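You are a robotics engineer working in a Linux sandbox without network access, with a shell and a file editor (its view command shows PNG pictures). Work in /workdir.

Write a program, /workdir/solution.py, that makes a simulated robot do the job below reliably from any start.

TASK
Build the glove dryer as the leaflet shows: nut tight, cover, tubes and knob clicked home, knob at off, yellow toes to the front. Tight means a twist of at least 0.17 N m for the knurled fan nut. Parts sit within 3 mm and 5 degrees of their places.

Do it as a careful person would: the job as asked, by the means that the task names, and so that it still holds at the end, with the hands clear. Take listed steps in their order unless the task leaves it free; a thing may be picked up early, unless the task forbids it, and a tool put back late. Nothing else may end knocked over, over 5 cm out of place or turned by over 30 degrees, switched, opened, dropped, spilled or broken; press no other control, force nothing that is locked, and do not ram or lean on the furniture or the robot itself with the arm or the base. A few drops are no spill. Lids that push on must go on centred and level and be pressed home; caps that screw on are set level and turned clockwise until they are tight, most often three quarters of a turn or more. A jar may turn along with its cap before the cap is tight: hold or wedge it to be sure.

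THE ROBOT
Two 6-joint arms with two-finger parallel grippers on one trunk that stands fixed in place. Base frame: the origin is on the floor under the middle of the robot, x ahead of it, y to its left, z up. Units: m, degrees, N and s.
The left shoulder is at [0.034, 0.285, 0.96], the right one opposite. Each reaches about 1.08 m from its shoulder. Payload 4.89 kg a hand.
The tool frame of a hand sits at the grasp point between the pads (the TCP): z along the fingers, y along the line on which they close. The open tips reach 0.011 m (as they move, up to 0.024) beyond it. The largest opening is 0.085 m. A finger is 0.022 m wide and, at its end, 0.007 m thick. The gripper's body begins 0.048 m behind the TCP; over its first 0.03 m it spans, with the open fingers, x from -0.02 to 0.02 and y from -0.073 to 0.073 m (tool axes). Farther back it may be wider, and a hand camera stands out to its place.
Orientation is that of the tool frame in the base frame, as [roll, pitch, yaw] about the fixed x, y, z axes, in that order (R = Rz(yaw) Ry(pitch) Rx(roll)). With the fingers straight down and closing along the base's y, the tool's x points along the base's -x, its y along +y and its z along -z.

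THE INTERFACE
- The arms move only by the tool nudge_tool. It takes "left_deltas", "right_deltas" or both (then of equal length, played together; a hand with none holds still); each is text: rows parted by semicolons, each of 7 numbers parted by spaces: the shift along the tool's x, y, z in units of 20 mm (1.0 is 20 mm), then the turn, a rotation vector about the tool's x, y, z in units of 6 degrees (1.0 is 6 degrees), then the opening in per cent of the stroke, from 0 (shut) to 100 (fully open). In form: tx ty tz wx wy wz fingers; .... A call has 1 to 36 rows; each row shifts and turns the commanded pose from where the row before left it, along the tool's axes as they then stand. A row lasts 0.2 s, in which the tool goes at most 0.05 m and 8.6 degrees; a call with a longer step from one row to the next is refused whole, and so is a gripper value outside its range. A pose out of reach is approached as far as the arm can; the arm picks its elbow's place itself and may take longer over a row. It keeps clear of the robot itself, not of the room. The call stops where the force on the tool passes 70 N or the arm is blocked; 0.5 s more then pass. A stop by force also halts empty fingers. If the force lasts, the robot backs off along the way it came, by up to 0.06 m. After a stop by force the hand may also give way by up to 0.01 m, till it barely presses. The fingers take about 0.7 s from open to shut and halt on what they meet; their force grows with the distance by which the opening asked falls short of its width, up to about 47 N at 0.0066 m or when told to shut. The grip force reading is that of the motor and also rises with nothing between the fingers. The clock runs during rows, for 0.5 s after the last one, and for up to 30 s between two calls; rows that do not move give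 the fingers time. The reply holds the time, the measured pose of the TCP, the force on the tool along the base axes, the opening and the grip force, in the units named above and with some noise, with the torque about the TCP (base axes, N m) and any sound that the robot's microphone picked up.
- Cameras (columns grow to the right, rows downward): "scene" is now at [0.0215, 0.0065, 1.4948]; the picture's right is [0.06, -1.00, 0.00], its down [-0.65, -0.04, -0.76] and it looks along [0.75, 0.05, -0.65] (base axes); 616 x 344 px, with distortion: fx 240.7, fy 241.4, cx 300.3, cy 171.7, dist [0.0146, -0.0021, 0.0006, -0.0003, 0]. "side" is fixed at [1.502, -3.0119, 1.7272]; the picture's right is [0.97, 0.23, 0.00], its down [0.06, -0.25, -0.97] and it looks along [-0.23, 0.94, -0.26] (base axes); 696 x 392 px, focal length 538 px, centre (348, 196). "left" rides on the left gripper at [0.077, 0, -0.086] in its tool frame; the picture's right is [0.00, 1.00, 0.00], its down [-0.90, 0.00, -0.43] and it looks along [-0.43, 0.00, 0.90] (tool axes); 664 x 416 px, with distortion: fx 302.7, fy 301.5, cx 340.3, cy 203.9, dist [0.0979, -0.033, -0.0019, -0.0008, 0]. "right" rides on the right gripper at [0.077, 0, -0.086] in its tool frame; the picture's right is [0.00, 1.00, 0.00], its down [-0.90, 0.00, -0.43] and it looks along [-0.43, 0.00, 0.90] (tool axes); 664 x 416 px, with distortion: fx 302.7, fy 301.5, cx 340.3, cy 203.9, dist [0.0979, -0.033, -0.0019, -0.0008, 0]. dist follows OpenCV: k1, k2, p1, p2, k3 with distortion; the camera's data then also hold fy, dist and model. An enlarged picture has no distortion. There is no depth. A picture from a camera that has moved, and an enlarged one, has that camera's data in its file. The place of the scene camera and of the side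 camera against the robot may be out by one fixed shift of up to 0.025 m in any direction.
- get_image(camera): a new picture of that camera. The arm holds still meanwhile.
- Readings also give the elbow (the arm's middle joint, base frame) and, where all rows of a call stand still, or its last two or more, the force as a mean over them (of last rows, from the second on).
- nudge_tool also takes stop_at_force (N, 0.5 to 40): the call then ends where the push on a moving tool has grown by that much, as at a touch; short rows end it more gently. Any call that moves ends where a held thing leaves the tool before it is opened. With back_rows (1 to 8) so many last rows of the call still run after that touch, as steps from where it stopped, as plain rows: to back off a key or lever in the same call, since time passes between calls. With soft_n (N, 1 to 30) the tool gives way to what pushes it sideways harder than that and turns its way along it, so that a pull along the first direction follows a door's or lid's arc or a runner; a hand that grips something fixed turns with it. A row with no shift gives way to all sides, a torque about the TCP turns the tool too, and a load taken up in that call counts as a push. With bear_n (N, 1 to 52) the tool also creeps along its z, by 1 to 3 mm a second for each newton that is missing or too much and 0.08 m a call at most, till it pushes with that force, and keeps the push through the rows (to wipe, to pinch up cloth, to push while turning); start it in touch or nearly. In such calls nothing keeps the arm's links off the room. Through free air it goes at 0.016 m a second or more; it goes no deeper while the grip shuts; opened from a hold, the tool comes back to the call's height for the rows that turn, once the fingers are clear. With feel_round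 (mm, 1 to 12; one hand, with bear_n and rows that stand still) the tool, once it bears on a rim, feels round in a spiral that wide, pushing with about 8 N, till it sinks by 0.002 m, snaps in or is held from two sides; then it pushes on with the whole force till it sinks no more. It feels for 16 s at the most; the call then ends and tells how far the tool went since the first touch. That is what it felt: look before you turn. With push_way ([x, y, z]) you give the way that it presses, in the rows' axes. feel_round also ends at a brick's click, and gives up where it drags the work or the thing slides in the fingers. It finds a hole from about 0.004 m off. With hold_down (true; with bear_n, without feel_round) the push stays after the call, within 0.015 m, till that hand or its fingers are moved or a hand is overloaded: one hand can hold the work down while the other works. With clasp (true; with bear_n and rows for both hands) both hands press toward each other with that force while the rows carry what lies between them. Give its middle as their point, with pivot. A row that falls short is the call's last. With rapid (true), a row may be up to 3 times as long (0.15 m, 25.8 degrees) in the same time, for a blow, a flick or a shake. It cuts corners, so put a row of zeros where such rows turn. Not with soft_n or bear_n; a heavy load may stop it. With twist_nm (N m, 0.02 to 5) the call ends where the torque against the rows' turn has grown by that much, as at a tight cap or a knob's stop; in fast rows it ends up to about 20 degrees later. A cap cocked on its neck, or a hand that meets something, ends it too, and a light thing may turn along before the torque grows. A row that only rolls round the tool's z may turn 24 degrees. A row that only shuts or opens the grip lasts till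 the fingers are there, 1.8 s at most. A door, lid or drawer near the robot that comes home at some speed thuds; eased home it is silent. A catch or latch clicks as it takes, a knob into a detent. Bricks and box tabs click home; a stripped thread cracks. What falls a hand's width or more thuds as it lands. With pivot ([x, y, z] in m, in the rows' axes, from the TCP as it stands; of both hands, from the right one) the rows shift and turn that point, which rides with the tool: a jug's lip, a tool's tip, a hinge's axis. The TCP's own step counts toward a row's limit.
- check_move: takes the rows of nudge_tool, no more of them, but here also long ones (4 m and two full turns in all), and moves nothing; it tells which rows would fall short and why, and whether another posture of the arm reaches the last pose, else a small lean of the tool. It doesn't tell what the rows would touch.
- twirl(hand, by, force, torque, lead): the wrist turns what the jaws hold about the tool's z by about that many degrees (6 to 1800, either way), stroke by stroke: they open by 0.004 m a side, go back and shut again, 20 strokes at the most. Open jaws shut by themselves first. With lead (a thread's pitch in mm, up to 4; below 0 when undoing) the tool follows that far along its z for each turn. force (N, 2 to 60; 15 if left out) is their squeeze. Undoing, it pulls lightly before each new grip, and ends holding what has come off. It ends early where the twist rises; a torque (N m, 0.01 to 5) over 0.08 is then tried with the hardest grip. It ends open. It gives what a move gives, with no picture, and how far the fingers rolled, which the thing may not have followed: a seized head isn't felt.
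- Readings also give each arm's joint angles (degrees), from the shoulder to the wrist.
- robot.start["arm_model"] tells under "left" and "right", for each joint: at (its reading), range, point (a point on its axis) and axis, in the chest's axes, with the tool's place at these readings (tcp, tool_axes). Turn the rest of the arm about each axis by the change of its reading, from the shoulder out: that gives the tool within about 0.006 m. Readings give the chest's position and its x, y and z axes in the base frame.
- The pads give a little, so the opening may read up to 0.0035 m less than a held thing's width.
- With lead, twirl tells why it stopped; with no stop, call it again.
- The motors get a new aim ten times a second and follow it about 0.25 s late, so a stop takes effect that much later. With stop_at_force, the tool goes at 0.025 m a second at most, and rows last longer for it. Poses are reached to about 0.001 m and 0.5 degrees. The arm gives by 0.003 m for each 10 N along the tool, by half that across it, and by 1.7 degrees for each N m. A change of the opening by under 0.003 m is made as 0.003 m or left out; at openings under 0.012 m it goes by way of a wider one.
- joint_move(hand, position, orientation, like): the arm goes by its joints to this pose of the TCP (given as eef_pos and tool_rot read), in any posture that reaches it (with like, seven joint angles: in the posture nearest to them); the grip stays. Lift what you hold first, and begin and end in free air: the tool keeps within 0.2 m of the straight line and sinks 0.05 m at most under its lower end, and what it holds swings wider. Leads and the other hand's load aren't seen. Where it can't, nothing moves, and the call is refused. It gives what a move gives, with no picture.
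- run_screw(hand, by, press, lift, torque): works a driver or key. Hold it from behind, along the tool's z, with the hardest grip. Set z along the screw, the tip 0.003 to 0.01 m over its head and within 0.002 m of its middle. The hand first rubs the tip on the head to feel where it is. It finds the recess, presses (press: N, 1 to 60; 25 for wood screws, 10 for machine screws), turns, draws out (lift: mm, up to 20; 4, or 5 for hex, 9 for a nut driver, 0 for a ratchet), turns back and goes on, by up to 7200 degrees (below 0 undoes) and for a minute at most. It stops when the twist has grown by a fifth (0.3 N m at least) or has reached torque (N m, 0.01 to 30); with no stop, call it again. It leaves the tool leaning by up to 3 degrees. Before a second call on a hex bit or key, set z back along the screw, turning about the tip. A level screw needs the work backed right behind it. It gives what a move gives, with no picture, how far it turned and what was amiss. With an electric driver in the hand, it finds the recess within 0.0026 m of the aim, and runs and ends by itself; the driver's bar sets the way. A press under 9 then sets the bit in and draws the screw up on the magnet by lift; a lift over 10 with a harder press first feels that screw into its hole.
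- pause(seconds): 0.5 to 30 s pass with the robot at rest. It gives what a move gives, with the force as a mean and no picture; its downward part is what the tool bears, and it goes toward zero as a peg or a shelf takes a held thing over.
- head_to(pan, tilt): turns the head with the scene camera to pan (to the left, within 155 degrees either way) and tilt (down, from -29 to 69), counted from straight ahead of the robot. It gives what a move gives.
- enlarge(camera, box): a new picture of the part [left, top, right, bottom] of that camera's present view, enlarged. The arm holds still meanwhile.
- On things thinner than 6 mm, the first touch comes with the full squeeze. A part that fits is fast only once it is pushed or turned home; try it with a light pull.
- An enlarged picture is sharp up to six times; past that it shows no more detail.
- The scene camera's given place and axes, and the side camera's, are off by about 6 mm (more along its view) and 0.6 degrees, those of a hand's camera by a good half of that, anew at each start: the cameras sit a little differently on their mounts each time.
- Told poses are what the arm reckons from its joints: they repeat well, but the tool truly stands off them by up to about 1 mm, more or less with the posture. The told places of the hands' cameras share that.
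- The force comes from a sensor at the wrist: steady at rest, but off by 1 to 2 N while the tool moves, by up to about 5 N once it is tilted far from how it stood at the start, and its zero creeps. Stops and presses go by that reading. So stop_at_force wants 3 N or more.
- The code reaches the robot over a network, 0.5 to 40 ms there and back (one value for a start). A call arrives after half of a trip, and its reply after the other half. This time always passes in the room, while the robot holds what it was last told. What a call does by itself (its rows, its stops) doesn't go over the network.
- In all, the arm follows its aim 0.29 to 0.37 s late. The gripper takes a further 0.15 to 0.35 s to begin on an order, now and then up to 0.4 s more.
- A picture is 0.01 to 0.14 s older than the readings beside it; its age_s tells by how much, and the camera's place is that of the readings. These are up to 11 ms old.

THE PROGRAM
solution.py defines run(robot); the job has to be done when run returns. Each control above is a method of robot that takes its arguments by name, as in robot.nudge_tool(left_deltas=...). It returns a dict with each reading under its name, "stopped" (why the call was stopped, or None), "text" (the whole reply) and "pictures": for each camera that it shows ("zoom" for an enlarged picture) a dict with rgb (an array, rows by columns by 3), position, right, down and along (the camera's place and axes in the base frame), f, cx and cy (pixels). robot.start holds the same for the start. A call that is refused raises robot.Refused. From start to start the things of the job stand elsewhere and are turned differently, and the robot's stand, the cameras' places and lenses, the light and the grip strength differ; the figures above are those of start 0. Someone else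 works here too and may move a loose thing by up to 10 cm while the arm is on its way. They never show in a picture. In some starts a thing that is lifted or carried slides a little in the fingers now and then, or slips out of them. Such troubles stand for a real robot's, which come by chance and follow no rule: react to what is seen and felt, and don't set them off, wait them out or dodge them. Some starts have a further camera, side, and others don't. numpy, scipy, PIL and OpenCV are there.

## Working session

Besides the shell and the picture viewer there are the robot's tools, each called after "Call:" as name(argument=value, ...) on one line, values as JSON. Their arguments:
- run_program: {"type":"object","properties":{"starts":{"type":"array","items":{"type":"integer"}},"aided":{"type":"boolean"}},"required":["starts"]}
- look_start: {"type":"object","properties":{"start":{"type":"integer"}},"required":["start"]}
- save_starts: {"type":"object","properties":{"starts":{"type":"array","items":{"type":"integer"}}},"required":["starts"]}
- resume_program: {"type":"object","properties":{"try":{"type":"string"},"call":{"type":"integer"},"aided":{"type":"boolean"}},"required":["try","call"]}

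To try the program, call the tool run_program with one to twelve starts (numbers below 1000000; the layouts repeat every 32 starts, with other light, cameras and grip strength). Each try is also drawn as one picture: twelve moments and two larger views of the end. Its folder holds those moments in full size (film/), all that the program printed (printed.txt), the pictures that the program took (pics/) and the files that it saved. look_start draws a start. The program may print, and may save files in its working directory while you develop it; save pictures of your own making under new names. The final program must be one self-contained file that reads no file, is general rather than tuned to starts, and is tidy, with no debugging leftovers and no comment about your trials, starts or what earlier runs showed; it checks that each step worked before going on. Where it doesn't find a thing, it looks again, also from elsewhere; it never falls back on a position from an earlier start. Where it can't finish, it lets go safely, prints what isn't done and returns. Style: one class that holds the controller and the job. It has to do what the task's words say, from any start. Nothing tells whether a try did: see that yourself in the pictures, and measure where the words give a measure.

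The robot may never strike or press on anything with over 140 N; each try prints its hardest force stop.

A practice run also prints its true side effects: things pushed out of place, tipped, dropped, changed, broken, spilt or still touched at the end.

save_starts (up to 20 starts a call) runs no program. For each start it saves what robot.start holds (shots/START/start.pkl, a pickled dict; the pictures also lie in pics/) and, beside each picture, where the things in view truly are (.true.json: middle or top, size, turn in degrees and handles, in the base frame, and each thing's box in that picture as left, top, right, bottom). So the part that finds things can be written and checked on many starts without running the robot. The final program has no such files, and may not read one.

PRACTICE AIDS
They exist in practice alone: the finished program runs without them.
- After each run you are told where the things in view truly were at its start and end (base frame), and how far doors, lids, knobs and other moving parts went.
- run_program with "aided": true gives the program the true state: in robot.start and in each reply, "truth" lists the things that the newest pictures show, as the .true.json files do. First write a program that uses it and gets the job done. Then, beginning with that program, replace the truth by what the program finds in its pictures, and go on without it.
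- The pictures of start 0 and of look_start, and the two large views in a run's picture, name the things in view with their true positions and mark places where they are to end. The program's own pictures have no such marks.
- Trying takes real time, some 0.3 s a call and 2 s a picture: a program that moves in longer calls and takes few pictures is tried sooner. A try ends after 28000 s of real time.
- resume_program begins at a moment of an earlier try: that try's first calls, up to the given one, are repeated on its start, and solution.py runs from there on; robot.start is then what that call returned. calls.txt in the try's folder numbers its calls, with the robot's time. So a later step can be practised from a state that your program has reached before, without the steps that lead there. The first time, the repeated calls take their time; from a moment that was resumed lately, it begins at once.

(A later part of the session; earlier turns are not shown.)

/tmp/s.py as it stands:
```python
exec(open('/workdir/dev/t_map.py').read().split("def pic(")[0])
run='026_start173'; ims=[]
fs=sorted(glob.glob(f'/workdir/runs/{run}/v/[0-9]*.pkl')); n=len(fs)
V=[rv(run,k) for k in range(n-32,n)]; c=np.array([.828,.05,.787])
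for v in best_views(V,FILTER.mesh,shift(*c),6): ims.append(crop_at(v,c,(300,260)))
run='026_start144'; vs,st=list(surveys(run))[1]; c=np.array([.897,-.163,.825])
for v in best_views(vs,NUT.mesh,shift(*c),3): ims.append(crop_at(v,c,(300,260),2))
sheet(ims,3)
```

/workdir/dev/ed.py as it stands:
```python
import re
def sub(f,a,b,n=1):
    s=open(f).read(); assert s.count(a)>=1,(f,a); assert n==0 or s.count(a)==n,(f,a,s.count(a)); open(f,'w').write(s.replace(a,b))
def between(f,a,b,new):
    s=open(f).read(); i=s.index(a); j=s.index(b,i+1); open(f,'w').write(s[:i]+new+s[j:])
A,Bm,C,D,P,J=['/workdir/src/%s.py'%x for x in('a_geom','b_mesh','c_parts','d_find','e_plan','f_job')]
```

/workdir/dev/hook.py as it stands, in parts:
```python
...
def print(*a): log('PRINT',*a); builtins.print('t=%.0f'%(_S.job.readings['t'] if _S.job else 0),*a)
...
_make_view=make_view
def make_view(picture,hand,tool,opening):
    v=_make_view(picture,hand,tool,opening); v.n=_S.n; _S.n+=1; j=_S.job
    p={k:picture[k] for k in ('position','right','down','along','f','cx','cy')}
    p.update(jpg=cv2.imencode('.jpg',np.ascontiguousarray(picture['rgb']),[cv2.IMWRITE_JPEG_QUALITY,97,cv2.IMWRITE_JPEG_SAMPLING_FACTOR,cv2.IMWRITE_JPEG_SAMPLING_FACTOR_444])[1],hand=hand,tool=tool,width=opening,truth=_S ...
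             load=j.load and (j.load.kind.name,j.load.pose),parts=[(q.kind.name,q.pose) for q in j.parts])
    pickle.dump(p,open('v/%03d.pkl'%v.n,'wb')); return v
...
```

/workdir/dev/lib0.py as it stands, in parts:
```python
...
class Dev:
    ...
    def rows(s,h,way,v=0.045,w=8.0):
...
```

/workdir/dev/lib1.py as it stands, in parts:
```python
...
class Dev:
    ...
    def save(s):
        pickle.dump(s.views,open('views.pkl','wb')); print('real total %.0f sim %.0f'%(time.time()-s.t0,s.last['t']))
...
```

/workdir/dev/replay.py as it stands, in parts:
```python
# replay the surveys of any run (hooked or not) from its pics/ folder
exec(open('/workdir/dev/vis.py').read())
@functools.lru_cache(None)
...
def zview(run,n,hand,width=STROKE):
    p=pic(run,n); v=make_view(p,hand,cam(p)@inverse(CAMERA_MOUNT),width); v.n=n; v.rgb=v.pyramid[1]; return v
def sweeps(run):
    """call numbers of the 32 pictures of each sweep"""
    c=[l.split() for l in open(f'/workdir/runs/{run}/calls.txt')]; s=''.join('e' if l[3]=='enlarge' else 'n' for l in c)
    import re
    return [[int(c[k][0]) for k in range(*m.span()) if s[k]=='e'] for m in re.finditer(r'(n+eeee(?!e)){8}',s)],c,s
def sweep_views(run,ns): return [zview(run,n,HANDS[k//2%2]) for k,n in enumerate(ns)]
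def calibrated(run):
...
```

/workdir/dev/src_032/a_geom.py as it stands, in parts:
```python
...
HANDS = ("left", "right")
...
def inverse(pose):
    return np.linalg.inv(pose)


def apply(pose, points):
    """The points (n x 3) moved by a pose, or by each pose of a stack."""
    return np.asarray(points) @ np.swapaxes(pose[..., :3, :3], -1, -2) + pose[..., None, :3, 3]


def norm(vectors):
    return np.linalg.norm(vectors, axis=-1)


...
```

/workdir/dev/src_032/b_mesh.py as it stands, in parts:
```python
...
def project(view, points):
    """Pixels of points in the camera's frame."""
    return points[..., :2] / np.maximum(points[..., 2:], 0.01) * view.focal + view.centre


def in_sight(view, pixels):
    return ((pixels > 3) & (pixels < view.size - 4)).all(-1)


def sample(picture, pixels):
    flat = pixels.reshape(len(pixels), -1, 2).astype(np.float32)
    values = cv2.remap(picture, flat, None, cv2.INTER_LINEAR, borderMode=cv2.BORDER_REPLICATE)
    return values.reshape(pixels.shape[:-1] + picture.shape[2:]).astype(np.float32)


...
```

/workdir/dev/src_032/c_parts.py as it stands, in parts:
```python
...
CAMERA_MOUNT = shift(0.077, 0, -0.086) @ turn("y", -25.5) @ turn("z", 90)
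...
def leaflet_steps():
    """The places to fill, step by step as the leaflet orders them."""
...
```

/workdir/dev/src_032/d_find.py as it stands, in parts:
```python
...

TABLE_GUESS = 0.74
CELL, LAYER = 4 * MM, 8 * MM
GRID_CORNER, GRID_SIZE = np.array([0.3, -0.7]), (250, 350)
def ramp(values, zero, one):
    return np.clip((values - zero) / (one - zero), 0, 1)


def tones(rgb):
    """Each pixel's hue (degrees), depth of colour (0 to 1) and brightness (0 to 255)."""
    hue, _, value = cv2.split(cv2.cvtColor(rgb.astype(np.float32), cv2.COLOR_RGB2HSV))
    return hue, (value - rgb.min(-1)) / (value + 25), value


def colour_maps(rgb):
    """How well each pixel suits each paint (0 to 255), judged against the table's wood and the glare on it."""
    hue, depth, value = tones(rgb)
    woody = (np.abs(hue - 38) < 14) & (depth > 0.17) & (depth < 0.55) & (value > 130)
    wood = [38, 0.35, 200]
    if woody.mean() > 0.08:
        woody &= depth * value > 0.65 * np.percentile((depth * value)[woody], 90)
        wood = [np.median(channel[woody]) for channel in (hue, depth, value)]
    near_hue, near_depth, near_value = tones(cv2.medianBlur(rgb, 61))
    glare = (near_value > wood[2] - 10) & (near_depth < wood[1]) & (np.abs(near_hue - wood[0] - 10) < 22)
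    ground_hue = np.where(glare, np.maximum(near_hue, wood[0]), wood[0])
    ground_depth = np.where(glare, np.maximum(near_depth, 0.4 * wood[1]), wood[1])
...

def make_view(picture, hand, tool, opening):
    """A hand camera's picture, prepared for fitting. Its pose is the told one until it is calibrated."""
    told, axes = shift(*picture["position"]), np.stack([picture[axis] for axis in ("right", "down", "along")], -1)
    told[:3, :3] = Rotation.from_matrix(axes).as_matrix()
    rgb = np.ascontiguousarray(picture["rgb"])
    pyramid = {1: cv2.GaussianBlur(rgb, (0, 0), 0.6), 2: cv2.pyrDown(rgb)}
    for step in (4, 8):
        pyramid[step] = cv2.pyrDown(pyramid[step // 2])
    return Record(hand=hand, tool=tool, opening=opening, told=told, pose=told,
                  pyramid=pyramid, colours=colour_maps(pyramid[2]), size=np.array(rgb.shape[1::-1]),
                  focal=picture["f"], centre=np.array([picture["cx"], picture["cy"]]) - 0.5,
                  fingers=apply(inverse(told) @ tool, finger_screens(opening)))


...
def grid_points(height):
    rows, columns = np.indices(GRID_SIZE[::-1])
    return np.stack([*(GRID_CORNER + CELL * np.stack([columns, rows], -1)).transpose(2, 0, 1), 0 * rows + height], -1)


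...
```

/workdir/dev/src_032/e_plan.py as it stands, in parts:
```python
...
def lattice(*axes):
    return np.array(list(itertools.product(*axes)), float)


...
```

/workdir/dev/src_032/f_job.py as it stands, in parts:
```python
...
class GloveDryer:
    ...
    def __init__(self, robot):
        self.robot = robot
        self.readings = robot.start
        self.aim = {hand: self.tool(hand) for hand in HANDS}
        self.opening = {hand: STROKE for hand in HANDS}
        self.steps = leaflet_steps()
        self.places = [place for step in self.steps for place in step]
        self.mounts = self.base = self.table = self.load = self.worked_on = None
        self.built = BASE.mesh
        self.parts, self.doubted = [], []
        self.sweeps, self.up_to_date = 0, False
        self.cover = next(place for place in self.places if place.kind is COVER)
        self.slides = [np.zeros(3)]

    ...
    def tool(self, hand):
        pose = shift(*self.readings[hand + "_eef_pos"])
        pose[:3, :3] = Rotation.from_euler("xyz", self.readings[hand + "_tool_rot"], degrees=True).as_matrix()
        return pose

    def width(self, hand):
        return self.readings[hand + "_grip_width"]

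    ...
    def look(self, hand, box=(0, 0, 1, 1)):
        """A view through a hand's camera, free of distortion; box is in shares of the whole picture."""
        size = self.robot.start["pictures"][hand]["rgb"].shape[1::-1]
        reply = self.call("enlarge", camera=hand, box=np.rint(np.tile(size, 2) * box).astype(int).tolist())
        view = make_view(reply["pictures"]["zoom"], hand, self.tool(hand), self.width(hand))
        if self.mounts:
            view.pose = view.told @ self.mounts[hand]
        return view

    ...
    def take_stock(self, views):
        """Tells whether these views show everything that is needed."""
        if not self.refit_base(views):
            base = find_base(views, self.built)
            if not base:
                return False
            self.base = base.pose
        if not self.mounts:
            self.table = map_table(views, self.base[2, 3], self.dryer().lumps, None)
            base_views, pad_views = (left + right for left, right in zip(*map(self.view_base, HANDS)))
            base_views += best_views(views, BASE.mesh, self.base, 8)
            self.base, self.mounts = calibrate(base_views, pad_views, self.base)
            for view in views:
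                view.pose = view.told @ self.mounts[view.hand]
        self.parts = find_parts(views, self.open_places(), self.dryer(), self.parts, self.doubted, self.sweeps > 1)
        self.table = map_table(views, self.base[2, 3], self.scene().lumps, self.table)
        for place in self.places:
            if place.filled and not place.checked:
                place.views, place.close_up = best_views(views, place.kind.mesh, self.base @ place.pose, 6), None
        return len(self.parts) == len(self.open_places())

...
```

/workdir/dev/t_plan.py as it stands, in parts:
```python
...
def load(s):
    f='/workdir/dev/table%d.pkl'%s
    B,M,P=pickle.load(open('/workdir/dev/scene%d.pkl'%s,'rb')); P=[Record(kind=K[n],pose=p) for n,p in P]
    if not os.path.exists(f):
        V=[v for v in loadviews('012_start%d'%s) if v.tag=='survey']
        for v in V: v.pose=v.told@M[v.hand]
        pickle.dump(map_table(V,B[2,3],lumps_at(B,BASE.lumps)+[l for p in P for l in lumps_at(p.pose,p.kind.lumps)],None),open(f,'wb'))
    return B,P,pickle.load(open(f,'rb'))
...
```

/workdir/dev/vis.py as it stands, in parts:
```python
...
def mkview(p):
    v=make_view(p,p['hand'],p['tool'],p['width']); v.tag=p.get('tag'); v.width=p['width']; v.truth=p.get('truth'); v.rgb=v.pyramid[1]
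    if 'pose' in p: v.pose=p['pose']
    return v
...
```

View /tmp/a.png

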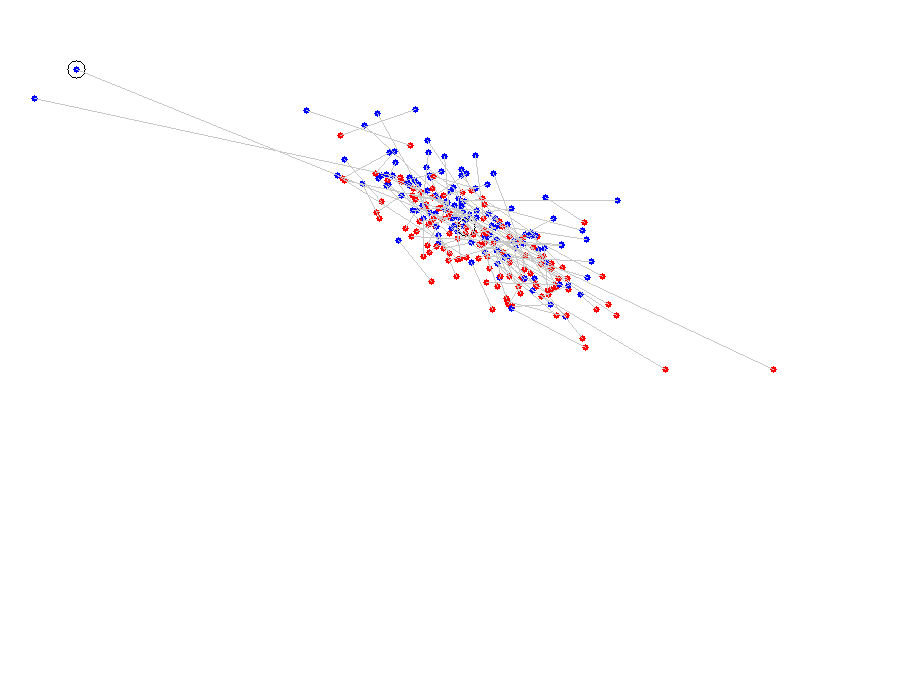

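```bash
cd /workdir && ls runs/032_start2012/pics | head -8; cat > /tmp/t5.py <<'E'
exec(open('/workdir/dev/replay.py').read())
D=pickle.load(open('/tmp/casts.pkl','rb'))
ims=[]
for s,h in ((2012,1),(2012,0),(3122,1),(190,0),(170,0),(1291,1)):
    run=D[s][0]; f=glob.glob(f'/workdir/runs/{run}/pics/0*_{HANDS[h]}.png'); 
    im=cv2.imread(sorted(f)[0]) if f else np.zeros((416,664,3),np.uint8)
    ims.append(cv2.resize(im,None,fx=.66,fy=.66,interpolation=cv2.INTER_AREA))
cv2.imwrite('/tmp/a.png',np.vstack([np.hstack(ims[:3]),np.hstack(ims[3:])]))
E
python3 /tmp/t5.py
```

```text
000_left.json
000_left.png
000_right.json
000_right.png
000_scene.json
000_scene.png
000_side.json
000_side.png
```

View /tmp/a.png

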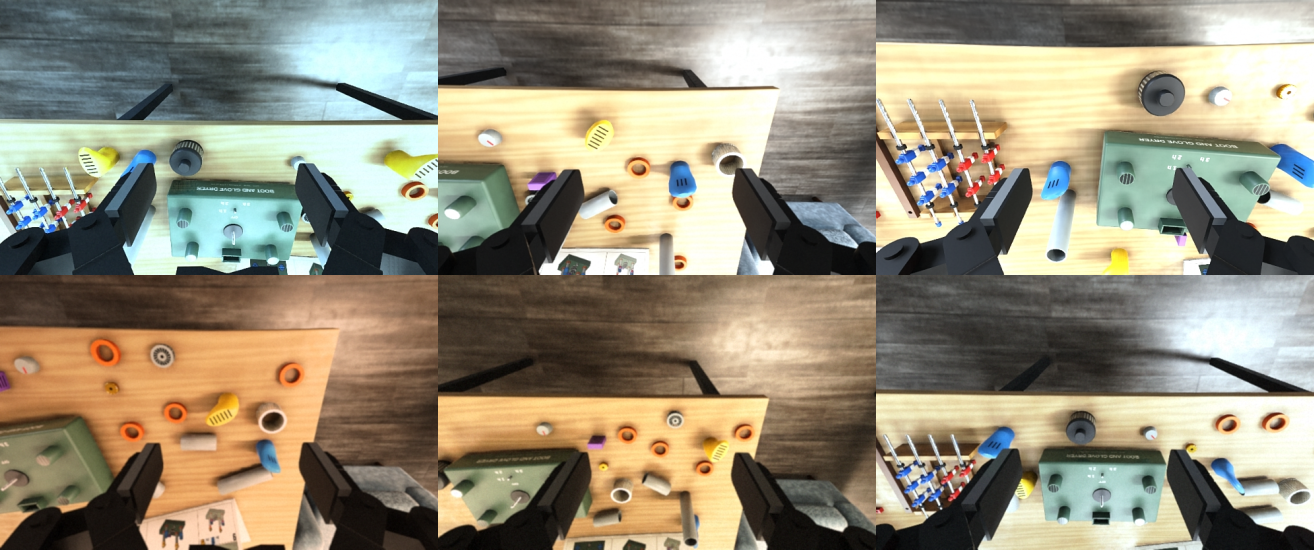

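```bash
cd /workdir && cat > /tmp/t6.py <<'E'
exec(open('/workdir/dev/replay.py').read())
D=pickle.load(open('/tmp/casts.pkl','rb')); rows=[]
def mode(px):
    px=px[(px.max(1)>110)]
    L=np.log(px+1); c=np.c_[L[:,0]-L[:,1],L[:,2]-L[:,1]]
    m=np.median(c,0)
    for w in (.15,.1,.07,.07):
        k=np.exp(-.5*(norm(c-m)/w)**2)*(px.max(1)<252); m=k@c/k.sum()
    return m
for s,(run,res) in D.items():
    for h,px in enumerate(res):
        im=cv2.imread(f'/workdir/runs/{run}/pics/000_{HANDS[h]}.png')[...,::-1].astype(float)
        f=im[300:].reshape(-1,3); f=f[f.max(1)<70]; m=f.mean(0); 
        rows.append((s,h,*mode(px),np.log(m[0]/m[1]),np.log(m[2]/m[1]),m[1],*np.log(np.median(px,0)[[0,2]]/np.median(px,0)[1])))
R=np.array(rows); np.save('/tmp/R.npy',R)
print('pct',np.percentile(R[:,2:],[0,2,10,50,90,98,100],axis=0).round(3))
for a,b in ((2,4),(3,5),(2,7),(3,8)):
    p=np.polyfit(R[:,b],R[:,a],1); print(a,b,p,'resid',np.std(R[:,a]-np.polyval(p,R[:,b])).round(3),'sd',R[:,a].std().round(3))
for col in (2,3):
  o=np.argsort(R[:,col]); print(R[o[:5]].round(3)); print(R[o[-4:]].round(3))
E
python3 /tmp/t6.py
```

```text
pct [[-0.116 -0.503 -0.302 -0.278 16.513 -0.162 -0.444]
 [ 0.047 -0.431 -0.073 -0.229 18.183  0.026 -0.391]
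 [ 0.094 -0.371 -0.038 -0.166 20.875  0.07  -0.347]
 [ 0.144 -0.309  0.037 -0.075 24.842  0.13  -0.278]
 [ 0.202 -0.245  0.098  0.017 32.351  0.202 -0.211]
 [ 0.24  -0.187  0.138  0.056 38.406  0.224 -0.169]
 [ 0.366 -0.133  0.266  0.139 47.082  0.298 -0.109]]
2 4 [0.5943 0.1262] resid 0.035 sd 0.05
3 5 [ 0.5355 -0.2683] resid 0.037 sd 0.054
2 7 [0.7218 0.0502] resid 0.03 sd 0.05
3 8 [ 0.8533 -0.0751] resid 0.028 sd 0.054
[[2012.       1.      -0.116   -0.133   -0.302    0.139   33.835   -0.162   -0.109]
 [3122.       1.      -0.034   -0.164   -0.071    0.052   42.147    0.026   -0.173]
 [1291.       1.       0.034   -0.18    -0.033   -0.022   28.9     -0.036   -0.151]
 [1340.       0.       0.034   -0.174   -0.063    0.016   22.223    0.048   -0.201]
 [ 151.       0.       0.04    -0.233   -0.106   -0.023   23.812    0.052   -0.235]]
[[130.      0.      0.253  -0.421   0.051  -0.042  40.827   0.236  -0.341]
 [170.      0.      0.261  -0.477   0.139  -0.247  25.723   0.266  -0.423]
 [224.      1.      0.261  -0.306   0.102  -0.06   25.202   0.216  -0.223]
 [190.      0.      0.366  -0.503   0.266  -0.278  21.821   0.298  -0.444]]
[[ 190.       0.       0.366   -0.503    0.266   -0.278   21.821    0.298   -0.444]
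 [ 170.       0.       0.261   -0.477    0.139   -0.247   25.723    0.266   -0.423]
 [3026.       0.       0.206   -0.439    0.16    -0.241   16.795    0.235   -0.432]
 [3026.       1.       0.188   -0.435    0.067   -0.234   24.508    0.131   -0.374]
 [ 150.       1.       0.223   -0.432    0.137   -0.229   24.015    0.201   -0.363]]
[[1291.       1.       0.034   -0.18    -0.033   -0.022   28.9     -0.036   -0.151]
 [1340.       0.       0.034   -0.174   -0.063    0.016   22.223    0.048   -0.201]
 [3122.       1.      -0.034   -0.164   -0.071    0.052   42.147    0.026   -0.173]
 [2012.       1.      -0.116   -0.133   -0.302    0.139   33.835   -0.162   -0.109]]
```

```bash
cd /workdir && python3 - <<'E'
exec(open('dev/ed.py').read())
sub(D,'''def colour_maps(rgb):
    """How well each pixel suits each paint (0 to 255), judged against the table's wood and the glare on it."""
    hue, depth, value = tones(rgb)
''','''def colour_gains(views):
    """The gains for red, green and blue that undo a camera's colour cast, from its views of the table's wood."""
    points, colours = grid_points(TABLE_GUESS)[65:290:3, 80:175:3].reshape(-1, 3), []
    for view in views:
        pixels = project(view, apply(inverse(view.pose), points))
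        colours += list(sample(view.pyramid[2], pixels / 2)[in_sight(view, pixels), 0])
    gains = WOOD / np.maximum(np.median(colours, 0), 1)
    return np.clip(gains / gains[1], 0.7, 1.4)


def colour_maps(rgb, gains):
    """How well each pixel suits each paint (0 to 255), judged against the table's wood and the glare on it."""
    # What the camera shows as white stays white.
    rgb = np.minimum(rgb * (gains + np.maximum(1 - gains, 0) * ramp(rgb, 225.0, 255.0)), 255).astype(np.uint8)
    hue, depth, value = tones(rgb)
''')
sub(D,"TABLE_GUESS = 0.74\n","TABLE_GUESS, WOOD = 0.74, np.array([205, 180, 136])\n")
sub(D,"def make_view(picture, hand, tool, opening):","def make_view(picture, hand, tool, opening, gains):")
sub(D,"colours=colour_maps(pyramid[2]),","colours=colour_maps(pyramid[2], gains),")
sub(J,"hand, self.tool(hand), self.width(hand))\n        if self.mounts:","hand, self.tool(hand), self.width(hand), self.gains[hand])\n        if self.mounts:")
sub(J,"        self.steps = leaflet_steps()\n","        self.gains = {hand: np.ones(3) for hand in HANDS}\n        self.steps = leaflet_steps()\n")
sub(J,'''        """Tells whether these views show everything that is needed."""
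''','''        """Tells whether these views show everything that is needed."""
        if not self.mounts:
            self.gains = {hand: colour_gains([view for view in views if view.hand == hand]) for hand in HANDS}
            for view in views:
                view.colours = colour_maps(view.pyramid[2], self.gains[view.hand])
''')
sub('dev/vis.py',"p['tool'],p['width']);","p['tool'],p['width'],p.get('gains',np.ones(3)));")
sub('dev/replay.py',"inverse(CAMERA_MOUNT),width);","inverse(CAMERA_MOUNT),width,GAINS.get((run,hand),np.ones(3)));")
sub('dev/replay.py',"def sweep_views(run,ns): return [zview(run,n,HANDS[k//2%2]) for k,n in enumerate(ns)]","""GAINS={}
def sweep_views(run,ns):
    if (run,'left') not in GAINS:
        cm=colour_maps; globals()['colour_maps']=lambda *a:None
        V=[zview(run,n,HANDS[k//2%2]) for k,n in enumerate(sweeps(run)[0][0])]; globals()['colour_maps']=cm
        for h in HANDS: GAINS[run,h]=colour_gains([v for v in V if v.hand==h])
    return [zview(run,n,HANDS[k//2%2]) for k,n in enumerate(ns)]""")
E
grep -n "make_view\|colour_maps" dev/hook.py src/*.py; python3 - <<'E'
exec(open('/workdir/dev/replay.py').read())
v=zview('032_start2012',sweeps('032_start2012')[0][0][0],'left'); px=np.array([[10.,10],[20,20]]); print(sample(v.pyramid[2],px).shape)
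E
```

```text
dev/hook.py:30:_make_view=make_view
dev/hook.py:31:def make_view(picture,hand,tool,opening):
dev/hook.py:32:    v=_make_view(picture,hand,tool,opening); v.n=_S.n; _S.n+=1; j=_S.job
src/d_find.py:32:def colour_maps(rgb, gains):
src/d_find.py:77:def make_view(picture, hand, tool, opening, gains):
src/d_find.py:86:                  pyramid=pyramid, colours=colour_maps(pyramid[2], gains), size=np.array(rgb.shape[1::-1]),
src/f_job.py:218:        view = make_view(reply["pictures"]["zoom"], hand, self.tool(hand), self.width(hand), self.gains[hand])
src/f_job.py:260:                view.colours = colour_maps(view.pyramid[2], self.gains[view.hand])
(2, 3)
```

```bash
cd /workdir && python3 - <<'E'
exec(open('dev/ed.py').read())
sub(D,"grid_points(TABLE_GUESS)[65:290:3, 80:175:3].reshape(-1, 3), []","lattice(np.linspace(0.62, 1.0, 32), np.linspace(-0.45, 0.45, 75), [TABLE_GUESS]), []")
sub(D,"colours += list(sample(view.pyramid[2], pixels / 2)[in_sight(view, pixels), 0])","colours.extend(sample(view.pyramid[2], pixels / 2)[in_sight(view, pixels)])")
sub('dev/hook.py',"def make_view(picture,hand,tool,opening):\n    v=_make_view(picture,hand,tool,opening);","def make_view(picture,hand,tool,opening,gains):\n    v=_make_view(picture,hand,tool,opening,gains);")
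E
sed -n 28,40p dev/hook.py; python3 /tmp/t2.py
```

```text
    if isinstance(x,float): return '%.4g'%x
    return '.' if isinstance(x,np.ndarray) else str(x)
_make_view=make_view
def make_view(picture,hand,tool,opening,gains):
    v=_make_view(picture,hand,tool,opening,gains); v.n=_S.n; _S.n+=1; j=_S.job
    p={k:picture[k] for k in ('position','right','down','along','f','cx','cy')}
    p.update(jpg=cv2.imencode('.jpg',np.ascontiguousarray(picture['rgb']),[cv2.IMWRITE_JPEG_QUALITY,97,cv2.IMWRITE_JPEG_SAMPLING_FACTOR,cv2.IMWRITE_JPEG_SAMPLING_FACTOR_444])[1],hand=hand,tool=tool,width=opening,truth=_S.truth,mounts=j.mounts,base=j.base,filled=[p.filled for p in j.places],call=_S.calls,
             load=j.load and (j.load.kind.name,j.load.pose),parts=[(q.kind.name,q.pose) for q in j.parts])
    pickle.dump(p,open('v/%03d.pkl'%v.n,'wb')); return v
_call=GloveDryer.call
def call(self,control,**k):
    t=self.readings['t']; _S.calls+=1
    try: r=_call(self,control,**k)
33 [ 0.8558 -0.1924  0.7389]
0 7 0 0.0014142135623730178
 ground 0.95 [0.24 0.21 0.39 0.85 0.84 0.85 0.84 0.83 0.85 0.83 0.83 0.81 0.81 0.92 0.77 0.63 0.6  0.44 0.1  0.2 ]
  [ 0.8479 -0.4087  0.7389] score 0.5456203860520317 sup 0.6547830658856929 match 0.7890811 stands 0.9874753763861194
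  [ 0.8479 -0.4087  0.7389] score 0.5460172768217838 sup 0.6547932038590543 match 0.7891067 stands 0.9874753763861194
1 10 0 0.0014142135623730178
 ground 0.95 [0.3  0.37 0.37 0.57 0.95 0.95 0.95 0.95 0.95 0.95 0.95 0.95 0.95 0.95 0.9  0.71 0.7  0.69 0.   0.21]
  [ 0.8482 -0.4088  0.7389] score 0.5923984252811286 sup 0.668292757551737 match 0.83263403 stands 0.9969247273356289
  [ 0.8482 -0.4088  0.7389] score 0.5928665133561628 sup 0.6683896326580796 match 0.8321404 stands 0.9969247273356289
2 8 0 0.0014142135623730178
 ground 0.8166666666666667 [0.15 0.2  0.44 0.7  0.7  0.7  0.77 0.68 0.68 0.68 0.78 0.78 0.78 0.78 0.78 0.68 0.53 0.4  0.   0.11]
  [ 0.8484 -0.4087  0.7389] score 0.5511914174556464 sup 0.6352082441379616 match 0.8041504 stands 0.9800375911692272
  [ 0.8484 -0.4087  0.7389] score 0.5521891688590265 sup 0.6352498191999733 match 0.80418307 stands 0.9800617821704672
```

View /tmp/a.png

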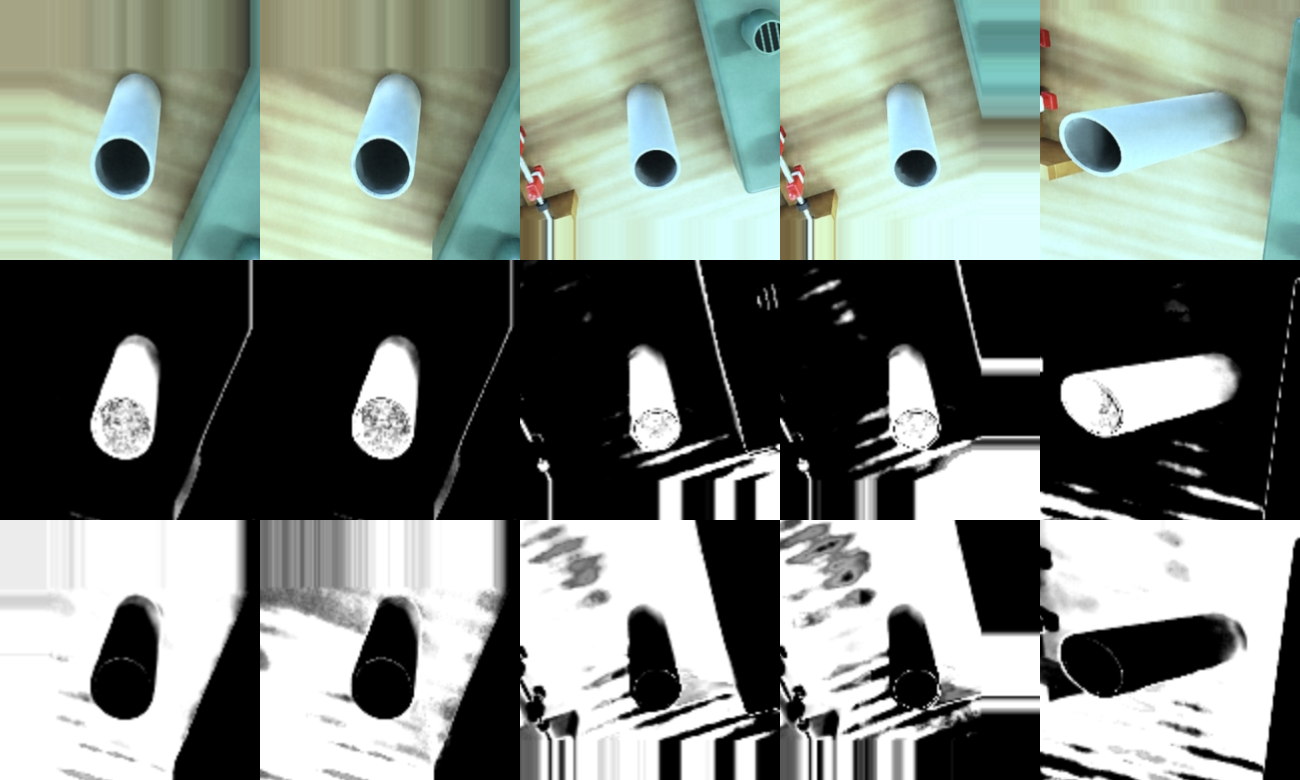

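```bash
cd /workdir && ls && awk 'length>120 {print FILENAME": "FNR}' src/*.py; diff -r src dev/src_032; cmp solution.py dev/final_032.py && echo same
```

```text
__pycache__
dev
old
pics
runs
shots
solution.py
src
start0
diff -r src/d_find.py dev/src_032/d_find.py
7c7
< TABLE_GUESS, WOOD = 0.74, np.array([205, 180, 136])
---
> TABLE_GUESS = 0.74
22,32c22
< def colour_gains(views):
<     """The gains for red, green and blue that undo a camera's colour cast, from its views of the table's wood."""
<     points, colours = lattice(np.linspace(0.62, 1.0, 32), np.linspace(-0.45, 0.45, 75), [TABLE_GUESS]), []
<     for view in views:
<         pixels = project(view, apply(inverse(view.pose), points))
<         colours.extend(sample(view.pyramid[2], pixels / 2)[in_sight(view, pixels)])
<     gains = WOOD / np.maximum(np.median(colours, 0), 1)
<     return np.clip(gains / gains[1], 0.7, 1.4)
< 
< 
< def colour_maps(rgb, gains):
---
> def colour_maps(rgb):
34,35d23
<     # What the camera shows as white stays white.
<     rgb = np.minimum(rgb * (gains + np.maximum(1 - gains, 0) * ramp(rgb, 225.0, 255.0)), 255).astype(np.uint8)
77c65
< def make_view(picture, hand, tool, opening, gains):
---
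> def make_view(picture, hand, tool, opening):
86c74
<                   pyramid=pyramid, colours=colour_maps(pyramid[2], gains), size=np.array(rgb.shape[1::-1]),
---
>                   pyramid=pyramid, colours=colour_maps(pyramid[2]), size=np.array(rgb.shape[1::-1]),
diff -r src/f_job.py dev/src_032/f_job.py
37d36
<         self.gains = {hand: np.ones(3) for hand in HANDS}
218c217
<         view = make_view(reply["pictures"]["zoom"], hand, self.tool(hand), self.width(hand), self.gains[hand])
---
>         view = make_view(reply["pictures"]["zoom"], hand, self.tool(hand), self.width(hand))
257,260d255
<         if not self.mounts:
<             self.gains = {hand: colour_gains([view for view in views if view.hand == hand]) for hand in HANDS}
<             for view in views:
<                 view.colours = colour_maps(view.pyramid[2], self.gains[view.hand])
same
```

```bash
cd /workdir && cat dev/b_find.py && cat dev/b_sum.py && cat dev/mk.sh && ls dev
```

```text
# b_find.py TAG k n [patch.py] : find_parts on the first sweep of every stored try
exec(open('/workdir/dev/replay.py').read())
tag=sys.argv[1]; k,n=map(int,sys.argv[2:4])
for f in sys.argv[4:]: exec(open(f).read())
seen={}
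for f in sorted(glob.glob('/workdir/dev/bench/*.cal')): seen[int(f.split('start')[1][:-4])]=f
_ex,_so=examine,stands_out; C=[]; last=[0]
def stands_out(*a):
    last[0]=_so(*a); return last[0]
def examine(part,views,dryer,trust=1.0):
    r=_ex(part,views,dryer,trust); r.trust=trust; r.so=last[0]; C.append(r); return r
only=[int(x) for x in os.environ.get('ONLY','').split()]
for s,f in [x for x in sorted(seen.items()) if not only or x[0] in only][k::n]:
    out=f'/workdir/dev/bench/{s}.{tag}'
    if os.path.exists(out): continue
    run=os.path.basename(f)[:-4]; S,B,M=pickle.load(open(f,'rb')); V=sweep_views(run,S[0]); t=time.process_time(); C.clear()
    for v in V: v.pose=v.told@M[v.hand]
    dryer=Record(pose=B,mesh=BASE.mesh,lumps=lumps_at(B,BASE.lumps)); places=[p for st in leaflet_steps() for p in st]
    P=find_parts(V,places,dryer,[],[],False)
    T=map_table(V,B[2,3],dryer.lumps+[l for p in P for l in lumps_at(p.pose,p.kind.lumps)],None)
    rec=lambda p:dict(kind=p.kind.name,pose=p.pose,c=apply(p.pose,[p.kind.mesh.centre])[0],score=p.score,trust=p.trust,so=p.so,found=any(p is q for q in P),free=not any(overlap(p,q) for q in P))
    pickle.dump(dict(run=run,c=[rec(p) for p in C if p.score>.03 or any(p is q for q in P)],n=len(C),t=time.process_time()-t,edge=T.edge.astype(np.float16),leaflet=T.leaflet.astype(np.float16),clutter=T.clutter.astype(np.float16)),open(out,'wb'))
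exec(open('/workdir/dev/vis.py').read())
import collections
for tag in sys.argv[1:]:
    fs=sorted(glob.glob(f'/workdir/dev/bench/*.{tag}'),key=lambda f:int(os.path.basename(f).split('.')[0])); G=collections.defaultdict(list); F=collections.defaultdict(list); miss=[]; wrong=[]; tt=[]
    for f in fs:
        s=int(os.path.basename(f).split('.')[0]); d=pickle.load(open(f,'rb')); tr=truth(s); tt.append(d['t'])
        for t in tr:
            kd=NAMES[t['name']]
            if kd is BASE: continue
            m=[c for c in d['c'] if c['kind']==kd.name and norm((c['c']-t['centre'])[:2])<.012]
            ok=[c for c in m if c['found']]; b=max(ok or m,key=lambda c:c['score'],default=None)
            if not ok: miss.append('%d %s %s'%(s,kd.name,'sc %.2f tr %.2f so %.2f'%(b['score'],b['trust'],b['so']) if b else 'no cand'))
            else: G[kd.name].append((b['score'],s,b['trust'],b['so']))
        for c in d['c']:
            right=any(NAMES[t['name']].name==c['kind'] and norm((c['c']-t['centre'])[:2])<.012 for t in tr)
            if c['found'] and not right:
                if 'tube' in c['kind'] and c['score']>.3: G[c['kind']].append((c['score'],s,c['trust'],c['so']))
                else: wrong.append('%d %s %.2f (%.2f %.2f)'%(s,c['kind'],c['score'],*c['c'][:2]))
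            if c['free'] and not right: F[c['kind']].append((c['score'],s,*c['c'][:2]))
        nf=sum(c['found'] for c in d['c'])
        if nf<18: miss.append('%d only %d'%(s,nf))
    print('=====',tag,len(fs),'cpu %.1f'%np.mean(tt)); print('MISS',miss); print('WRONG',wrong)
    for k in G:
        print('%-12s med %.2f low:'%(k,np.median([g[0] for g in G[k]])),' '.join('%.2f[%d t%.1f s%.2f]'%g for g in sorted(G[k])[:4]),'| false:',' '.join('%.2f[%d %.2f %.2f]'%g for g in sorted(F[k])[::-1][:3]))
#!/bin/bash
# mk.sh       -> solution.py with the logging hook;   mk.sh final -> the plain program
cd /workdir; if [ "$1" = final ]; then cat src/[a-f]_*.py > solution.py; else cat src/[a-f]_*.py dev/hook.py $1 > solution.py; fi
python3 -m py_compile solution.py && wc -l solution.py
b_cal.py
b_close.py
b_find.py
b_job.py
b_later.py
b_map.py
b_mapsum.py
b_show.py
b_sum.py
bench
cal.pkl
cand_032.py
e1.py
e2.py
e3.py
e4.py
e5.py
e6.py
e7.py
e8.py
ed.py
ev.sh
falls.py
final_022.py
final_028.py
final_032.py
fitdims.py
fitpads.py
fitparts.py
hook.py
lg.sh
lib0.py
lib1.py
mk.sh
px.pkl
rect.py
replay.py
scene128.pkl
scene129.pkl
scene130.pkl
scene132.pkl
scene133.pkl
scene135.pkl
scene142.pkl
scene146.pkl
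scene147.pkl
scene157.pkl
scores.py
seats.py
seats2.py
shape.py
sheet.py
src_020
src_021
src_022
src_026
src_028
src_032
sum.sh
t_far.py
t_find.py
t_hand.py
t_hand2.py
t_job.py
t_map.py
t_pinch.py
t_plan.py
t_prop.py
t_risk.py
t_route.py
t_see.py
t_survey.py
table128.pkl
table129.pkl
table130.pkl
table132.pkl
table133.pkl
table135.pkl
table142.pkl
table146.pkl
table147.pkl
table157.pkl
vis.py
```

```bash
cd /workdir && cat dev/replay.py && cat dev/b_cal.py && sed -n 1,110p src/d_find.py && ls dev/bench | sed 's/.*\.//' | sort | uniq -c
```

```text
# replay the surveys of any run (hooked or not) from its pics/ folder
exec(open('/workdir/dev/vis.py').read())
@functools.lru_cache(None)
def files(run):
    fs=sorted(glob.glob(f'/workdir/runs/{run}/pics/*_zoom.png'),key=lambda f:int(os.path.basename(f).split('_')[0]))
    return dict(zip([int(l.split()[0]) for l in open(f'/workdir/runs/{run}/calls.txt') if 'enlarge' in l],fs))
def pic(run,n):
    f=files(run)[n]; p=json.load(open(f[:-3]+'json')); p['rgb']=cv2.imread(f)[...,::-1]; return p
def cam(p):
    T=shift(*p['position']); T[:3,:3]=Rotation.from_matrix(np.stack([p[a] for a in('right','down','along')],-1)).as_matrix(); return T
def zview(run,n,hand,width=STROKE):
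    p=pic(run,n); v=make_view(p,hand,cam(p)@inverse(CAMERA_MOUNT),width,GAINS.get((run,hand),np.ones(3))); v.n=n; v.rgb=v.pyramid[1]; return v
def sweeps(run):
    """call numbers of the 32 pictures of each sweep"""
    c=[l.split() for l in open(f'/workdir/runs/{run}/calls.txt')]; s=''.join('e' if l[3]=='enlarge' else 'n' for l in c)
    import re
    return [[int(c[k][0]) for k in range(*m.span()) if s[k]=='e'] for m in re.finditer(r'(n+eeee(?!e)){8}',s)],c,s
GAINS={}
def sweep_views(run,ns):
    if (run,'left') not in GAINS:
        cm=colour_maps; globals()['colour_maps']=lambda *a:None
        V=[zview(run,n,HANDS[k//2%2]) for k,n in enumerate(sweeps(run)[0][0])]; globals()['colour_maps']=cm
        for h in HANDS: GAINS[run,h]=colour_gains([v for v in V if v.hand==h])
    return [zview(run,n,HANDS[k//2%2]) for k,n in enumerate(ns)]
def calibrated(run):
    S,c,s=sweeps(run); V=sweep_views(run,S[0]); B=find_base(V,BASE.mesh).pose
    k=S[0][-1]; bv,pv=[],[]; hand=0; last=k
    while k<len(s) and s[k:k+4]!='eeee' and len(bv)<8:
        if s[k]=='e':
            p=pic(run,k+1)
            if s[k-1]=='n':
                if bv and s[k-2]=='n' and s[k+1]=='e': 
                    if hand: break
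                    hand=1
                if abs(p['f']-V[0].focal)>40: break
                bv.append(zview(run,k+1,HANDS[hand]))
            else: pv.append(zview(run,k+1,HANDS[hand]))
        k+=1
    B,M=calibrate(bv+best_views(V,BASE.mesh,B,8),pv,B)
    for v in V: v.pose=v.told@M[v.hand]
    return S,V,B,M
# cache the calibration of every stored try
exec(open('/workdir/dev/replay.py').read())
os.makedirs('/workdir/dev/bench',exist_ok=True)
k,n=map(int,sys.argv[1:3])
runs=[r for r in sorted(os.listdir('/workdir/runs')) if r[:3].isdigit() and int(r[:3])>=14 and os.path.exists(f'/workdir/runs/{r}/pics/002_zoom.png')]
for run in runs[k::n]:
    f=f'/workdir/dev/bench/{run}.cal'
    if os.path.exists(f): continue
    try:
        t=time.time(); S,V,B,M=calibrated(run)
        pickle.dump((S,B,M),open(f,'wb')); print(run,len(S),B[:3,3],[(untwist(m)*[1e3,1e3,1e3,1,1,1]).round(1) for m in M.values()],'%.0f s'%(time.time()-t),flush=True)
    except Exception as e: print(run,'ERR',repr(e),flush=True)


# --------------------------------------------------------------------------------------
# Finding parts in pictures
# --------------------------------------------------------------------------------------

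TABLE_GUESS, WOOD = 0.74, np.array([205, 180, 136])
CELL, LAYER = 4 * MM, 8 * MM
GRID_CORNER, GRID_SIZE = np.array([0.3, -0.7]), (250, 350)


def ramp(values, zero, one):
    return np.clip((values - zero) / (one - zero), 0, 1)


def tones(rgb):
    """Each pixel's hue (degrees), depth of colour (0 to 1) and brightness (0 to 255)."""
    hue, _, value = cv2.split(cv2.cvtColor(rgb.astype(np.float32), cv2.COLOR_RGB2HSV))
    return hue, (value - rgb.min(-1)) / (value + 25), value


def colour_gains(views):
    """The gains for red, green and blue that undo a camera's colour cast, from its views of the table's wood."""
    points, colours = lattice(np.linspace(0.62, 1.0, 32), np.linspace(-0.45, 0.45, 75), [TABLE_GUESS]), []
    for view in views:
        pixels = project(view, apply(inverse(view.pose), points))
        colours.extend(sample(view.pyramid[2], pixels / 2)[in_sight(view, pixels)])
    gains = WOOD / np.maximum(np.median(colours, 0), 1)
    return np.clip(gains / gains[1], 0.7, 1.4)


def colour_maps(rgb, gains):
    """How well each pixel suits each paint (0 to 255), judged against the table's wood and the glare on it."""
    # What the camera shows as white stays white.
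    rgb = np.minimum(rgb * (gains + np.maximum(1 - gains, 0) * ramp(rgb, 225.0, 255.0)), 255).astype(np.uint8)
    hue, depth, value = tones(rgb)
    woody = (np.abs(hue - 38) < 14) & (depth > 0.17) & (depth < 0.55) & (value > 130)
    wood = [38, 0.35, 200]
    if woody.mean() > 0.08:
        woody &= depth * value > 0.65 * np.percentile((depth * value)[woody], 90)
        wood = [np.median(channel[woody]) for channel in (hue, depth, value)]
    near_hue, near_depth, near_value = tones(cv2.medianBlur(rgb, 61))
    glare = (near_value > wood[2] - 10) & (near_depth < wood[1]) & (np.abs(near_hue - wood[0] - 10) < 22)
    ground_hue = np.where(glare, np.maximum(near_hue, wood[0]), wood[0])
    ground_depth = np.where(glare, np.maximum(near_depth, 0.4 * wood[1]), wood[1])

    def hues(middle, half):
        return ramp(np.abs(wrap(hue - middle)), half + 3, half - 3)

    vivid = ramp(depth - ground_depth, 0.08, 0.22)
    green = hues(130, 55) * ramp(depth, 0.05, 0.11)
    blue = hues(212, 23) * ramp(depth, 0.15, 0.3)
    plain = ramp(depth / wood[1], 0.8, 0.45) * (1 - green)
    washed_out = glare * ramp(np.abs(depth - near_depth), 0.1, 0.05) * ramp(depth, 0.04, 0.08) * (value > 240)
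    pale_ground = (glare * ramp(near_depth, 0.05, 0.08) * ramp(depth / (near_depth + 0.01), 0.4, 0.65)
                   * ramp(value / (near_value + 1), 0.85, 0.93))
    # In warm light the leaflet's paper is as pale as that, but it has dark print close by.
    unprinted = ramp(cv2.erode(value, np.ones((25, 25))) / (near_value + 1), 0.7, 0.82)
    maps = dict(green=green, blue=blue, plain=plain, plain_apart=plain * (1 - pale_ground),
                purple=hues(292, 42) * ramp(depth, 0.1, 0.2),
                orange=hues((ground_hue - 1) / 2, (ground_hue - 1) / 2) * vivid,
                yellow=np.maximum(hues(wood[0] + 15, 20) * vivid,
                                  hues(wood[0] + 22, 12) * ramp(depth, 0.12, 0.25) * (1 - washed_out)),
                red=hues(0, 16) * ramp(depth, 0.1, 0.3),
                dark=ramp(value / wood[2], 0.6, 0.4) * ramp(depth, 0.5, 0.3) * (1 - green),
                wood=np.maximum(hues(wood[0], 14) * (1 - plain) * (1 - vivid) * ramp(value / wood[2], 0.3, 0.5),
                                np.maximum(washed_out, plain * pale_ground * unprinted)))
    maps["brass"] = np.maximum(maps["yellow"] + maps["orange"], ramp(rgb.min(-1), 190, 235)).clip(0, 1)
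    return {paint: (255 * suits).astype(np.uint8) for paint, suits in maps.items()}


def search_map(view, paint):
    """The colour map in which a paint is searched for; the plain parts' one leaves out wood that glare makes pale."""
    return view.colours["plain_apart" if paint == "plain" else paint]


def make_view(picture, hand, tool, opening, gains):
    """A hand camera's picture, prepared for fitting. Its pose is the told one until it is calibrated."""
    told, axes = shift(*picture["position"]), np.stack([picture[axis] for axis in ("right", "down", "along")], -1)
    told[:3, :3] = Rotation.from_matrix(axes).as_matrix()
    rgb = np.ascontiguousarray(picture["rgb"])
    pyramid = {1: cv2.GaussianBlur(rgb, (0, 0), 0.6), 2: cv2.pyrDown(rgb)}
    for step in (4, 8):
        pyramid[step] = cv2.pyrDown(pyramid[step // 2])
    return Record(hand=hand, tool=tool, opening=opening, told=told, pose=told,
                  pyramid=pyramid, colours=colour_maps(pyramid[2], gains), size=np.array(rgb.shape[1::-1]),
                  focal=picture["f"], centre=np.array([picture["cx"], picture["cy"]]) - 0.5,
                  fingers=apply(inverse(told) @ tool, finger_screens(opening)))


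def screens_in(view, things):
    """The triangles that the fingers and these things (mesh, pose) turn toward a camera."""
    posed = [(mesh, inverse(view.pose) @ pose) for mesh, pose in things]
    return np.concatenate([view.fingers] + [apply(pose, mesh.triangles[facing(mesh, pose)]) for mesh, pose in posed])


def paint_match(mesh, pose, sightings):
    """How well the colours in the pictures suit the mesh's paints, each paint counting alike."""
    suits = {}
    for sighting in sightings:
        view, place = sighting.view, inverse(sighting.view.pose) @ pose
        front = facing(mesh, place)
        walls = np.concatenate([apply(place, mesh.triangles[front]), sighting.screens])
        for paint in set(mesh.paints[front]) & set(view.colours):
            points = apply(place, surface_points(mesh, np.flatnonzero(front & (mesh.paints == paint)), 40)[0])
            pixels = project(view, points)
            pixels = pixels[in_sight(view, pixels) & ~covered(points, walls)]
            if len(pixels):
                suits.setdefault(paint, []).extend(sample(view.colours[paint], pixels / 2) / 255)
    return np.mean([np.mean(values) for values in suits.values()]) if suits else 0.0
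     94 cal
     85 new
     85 old
     23 p1
     23 p2
     85 p3
     85 p4
     85 v3
```

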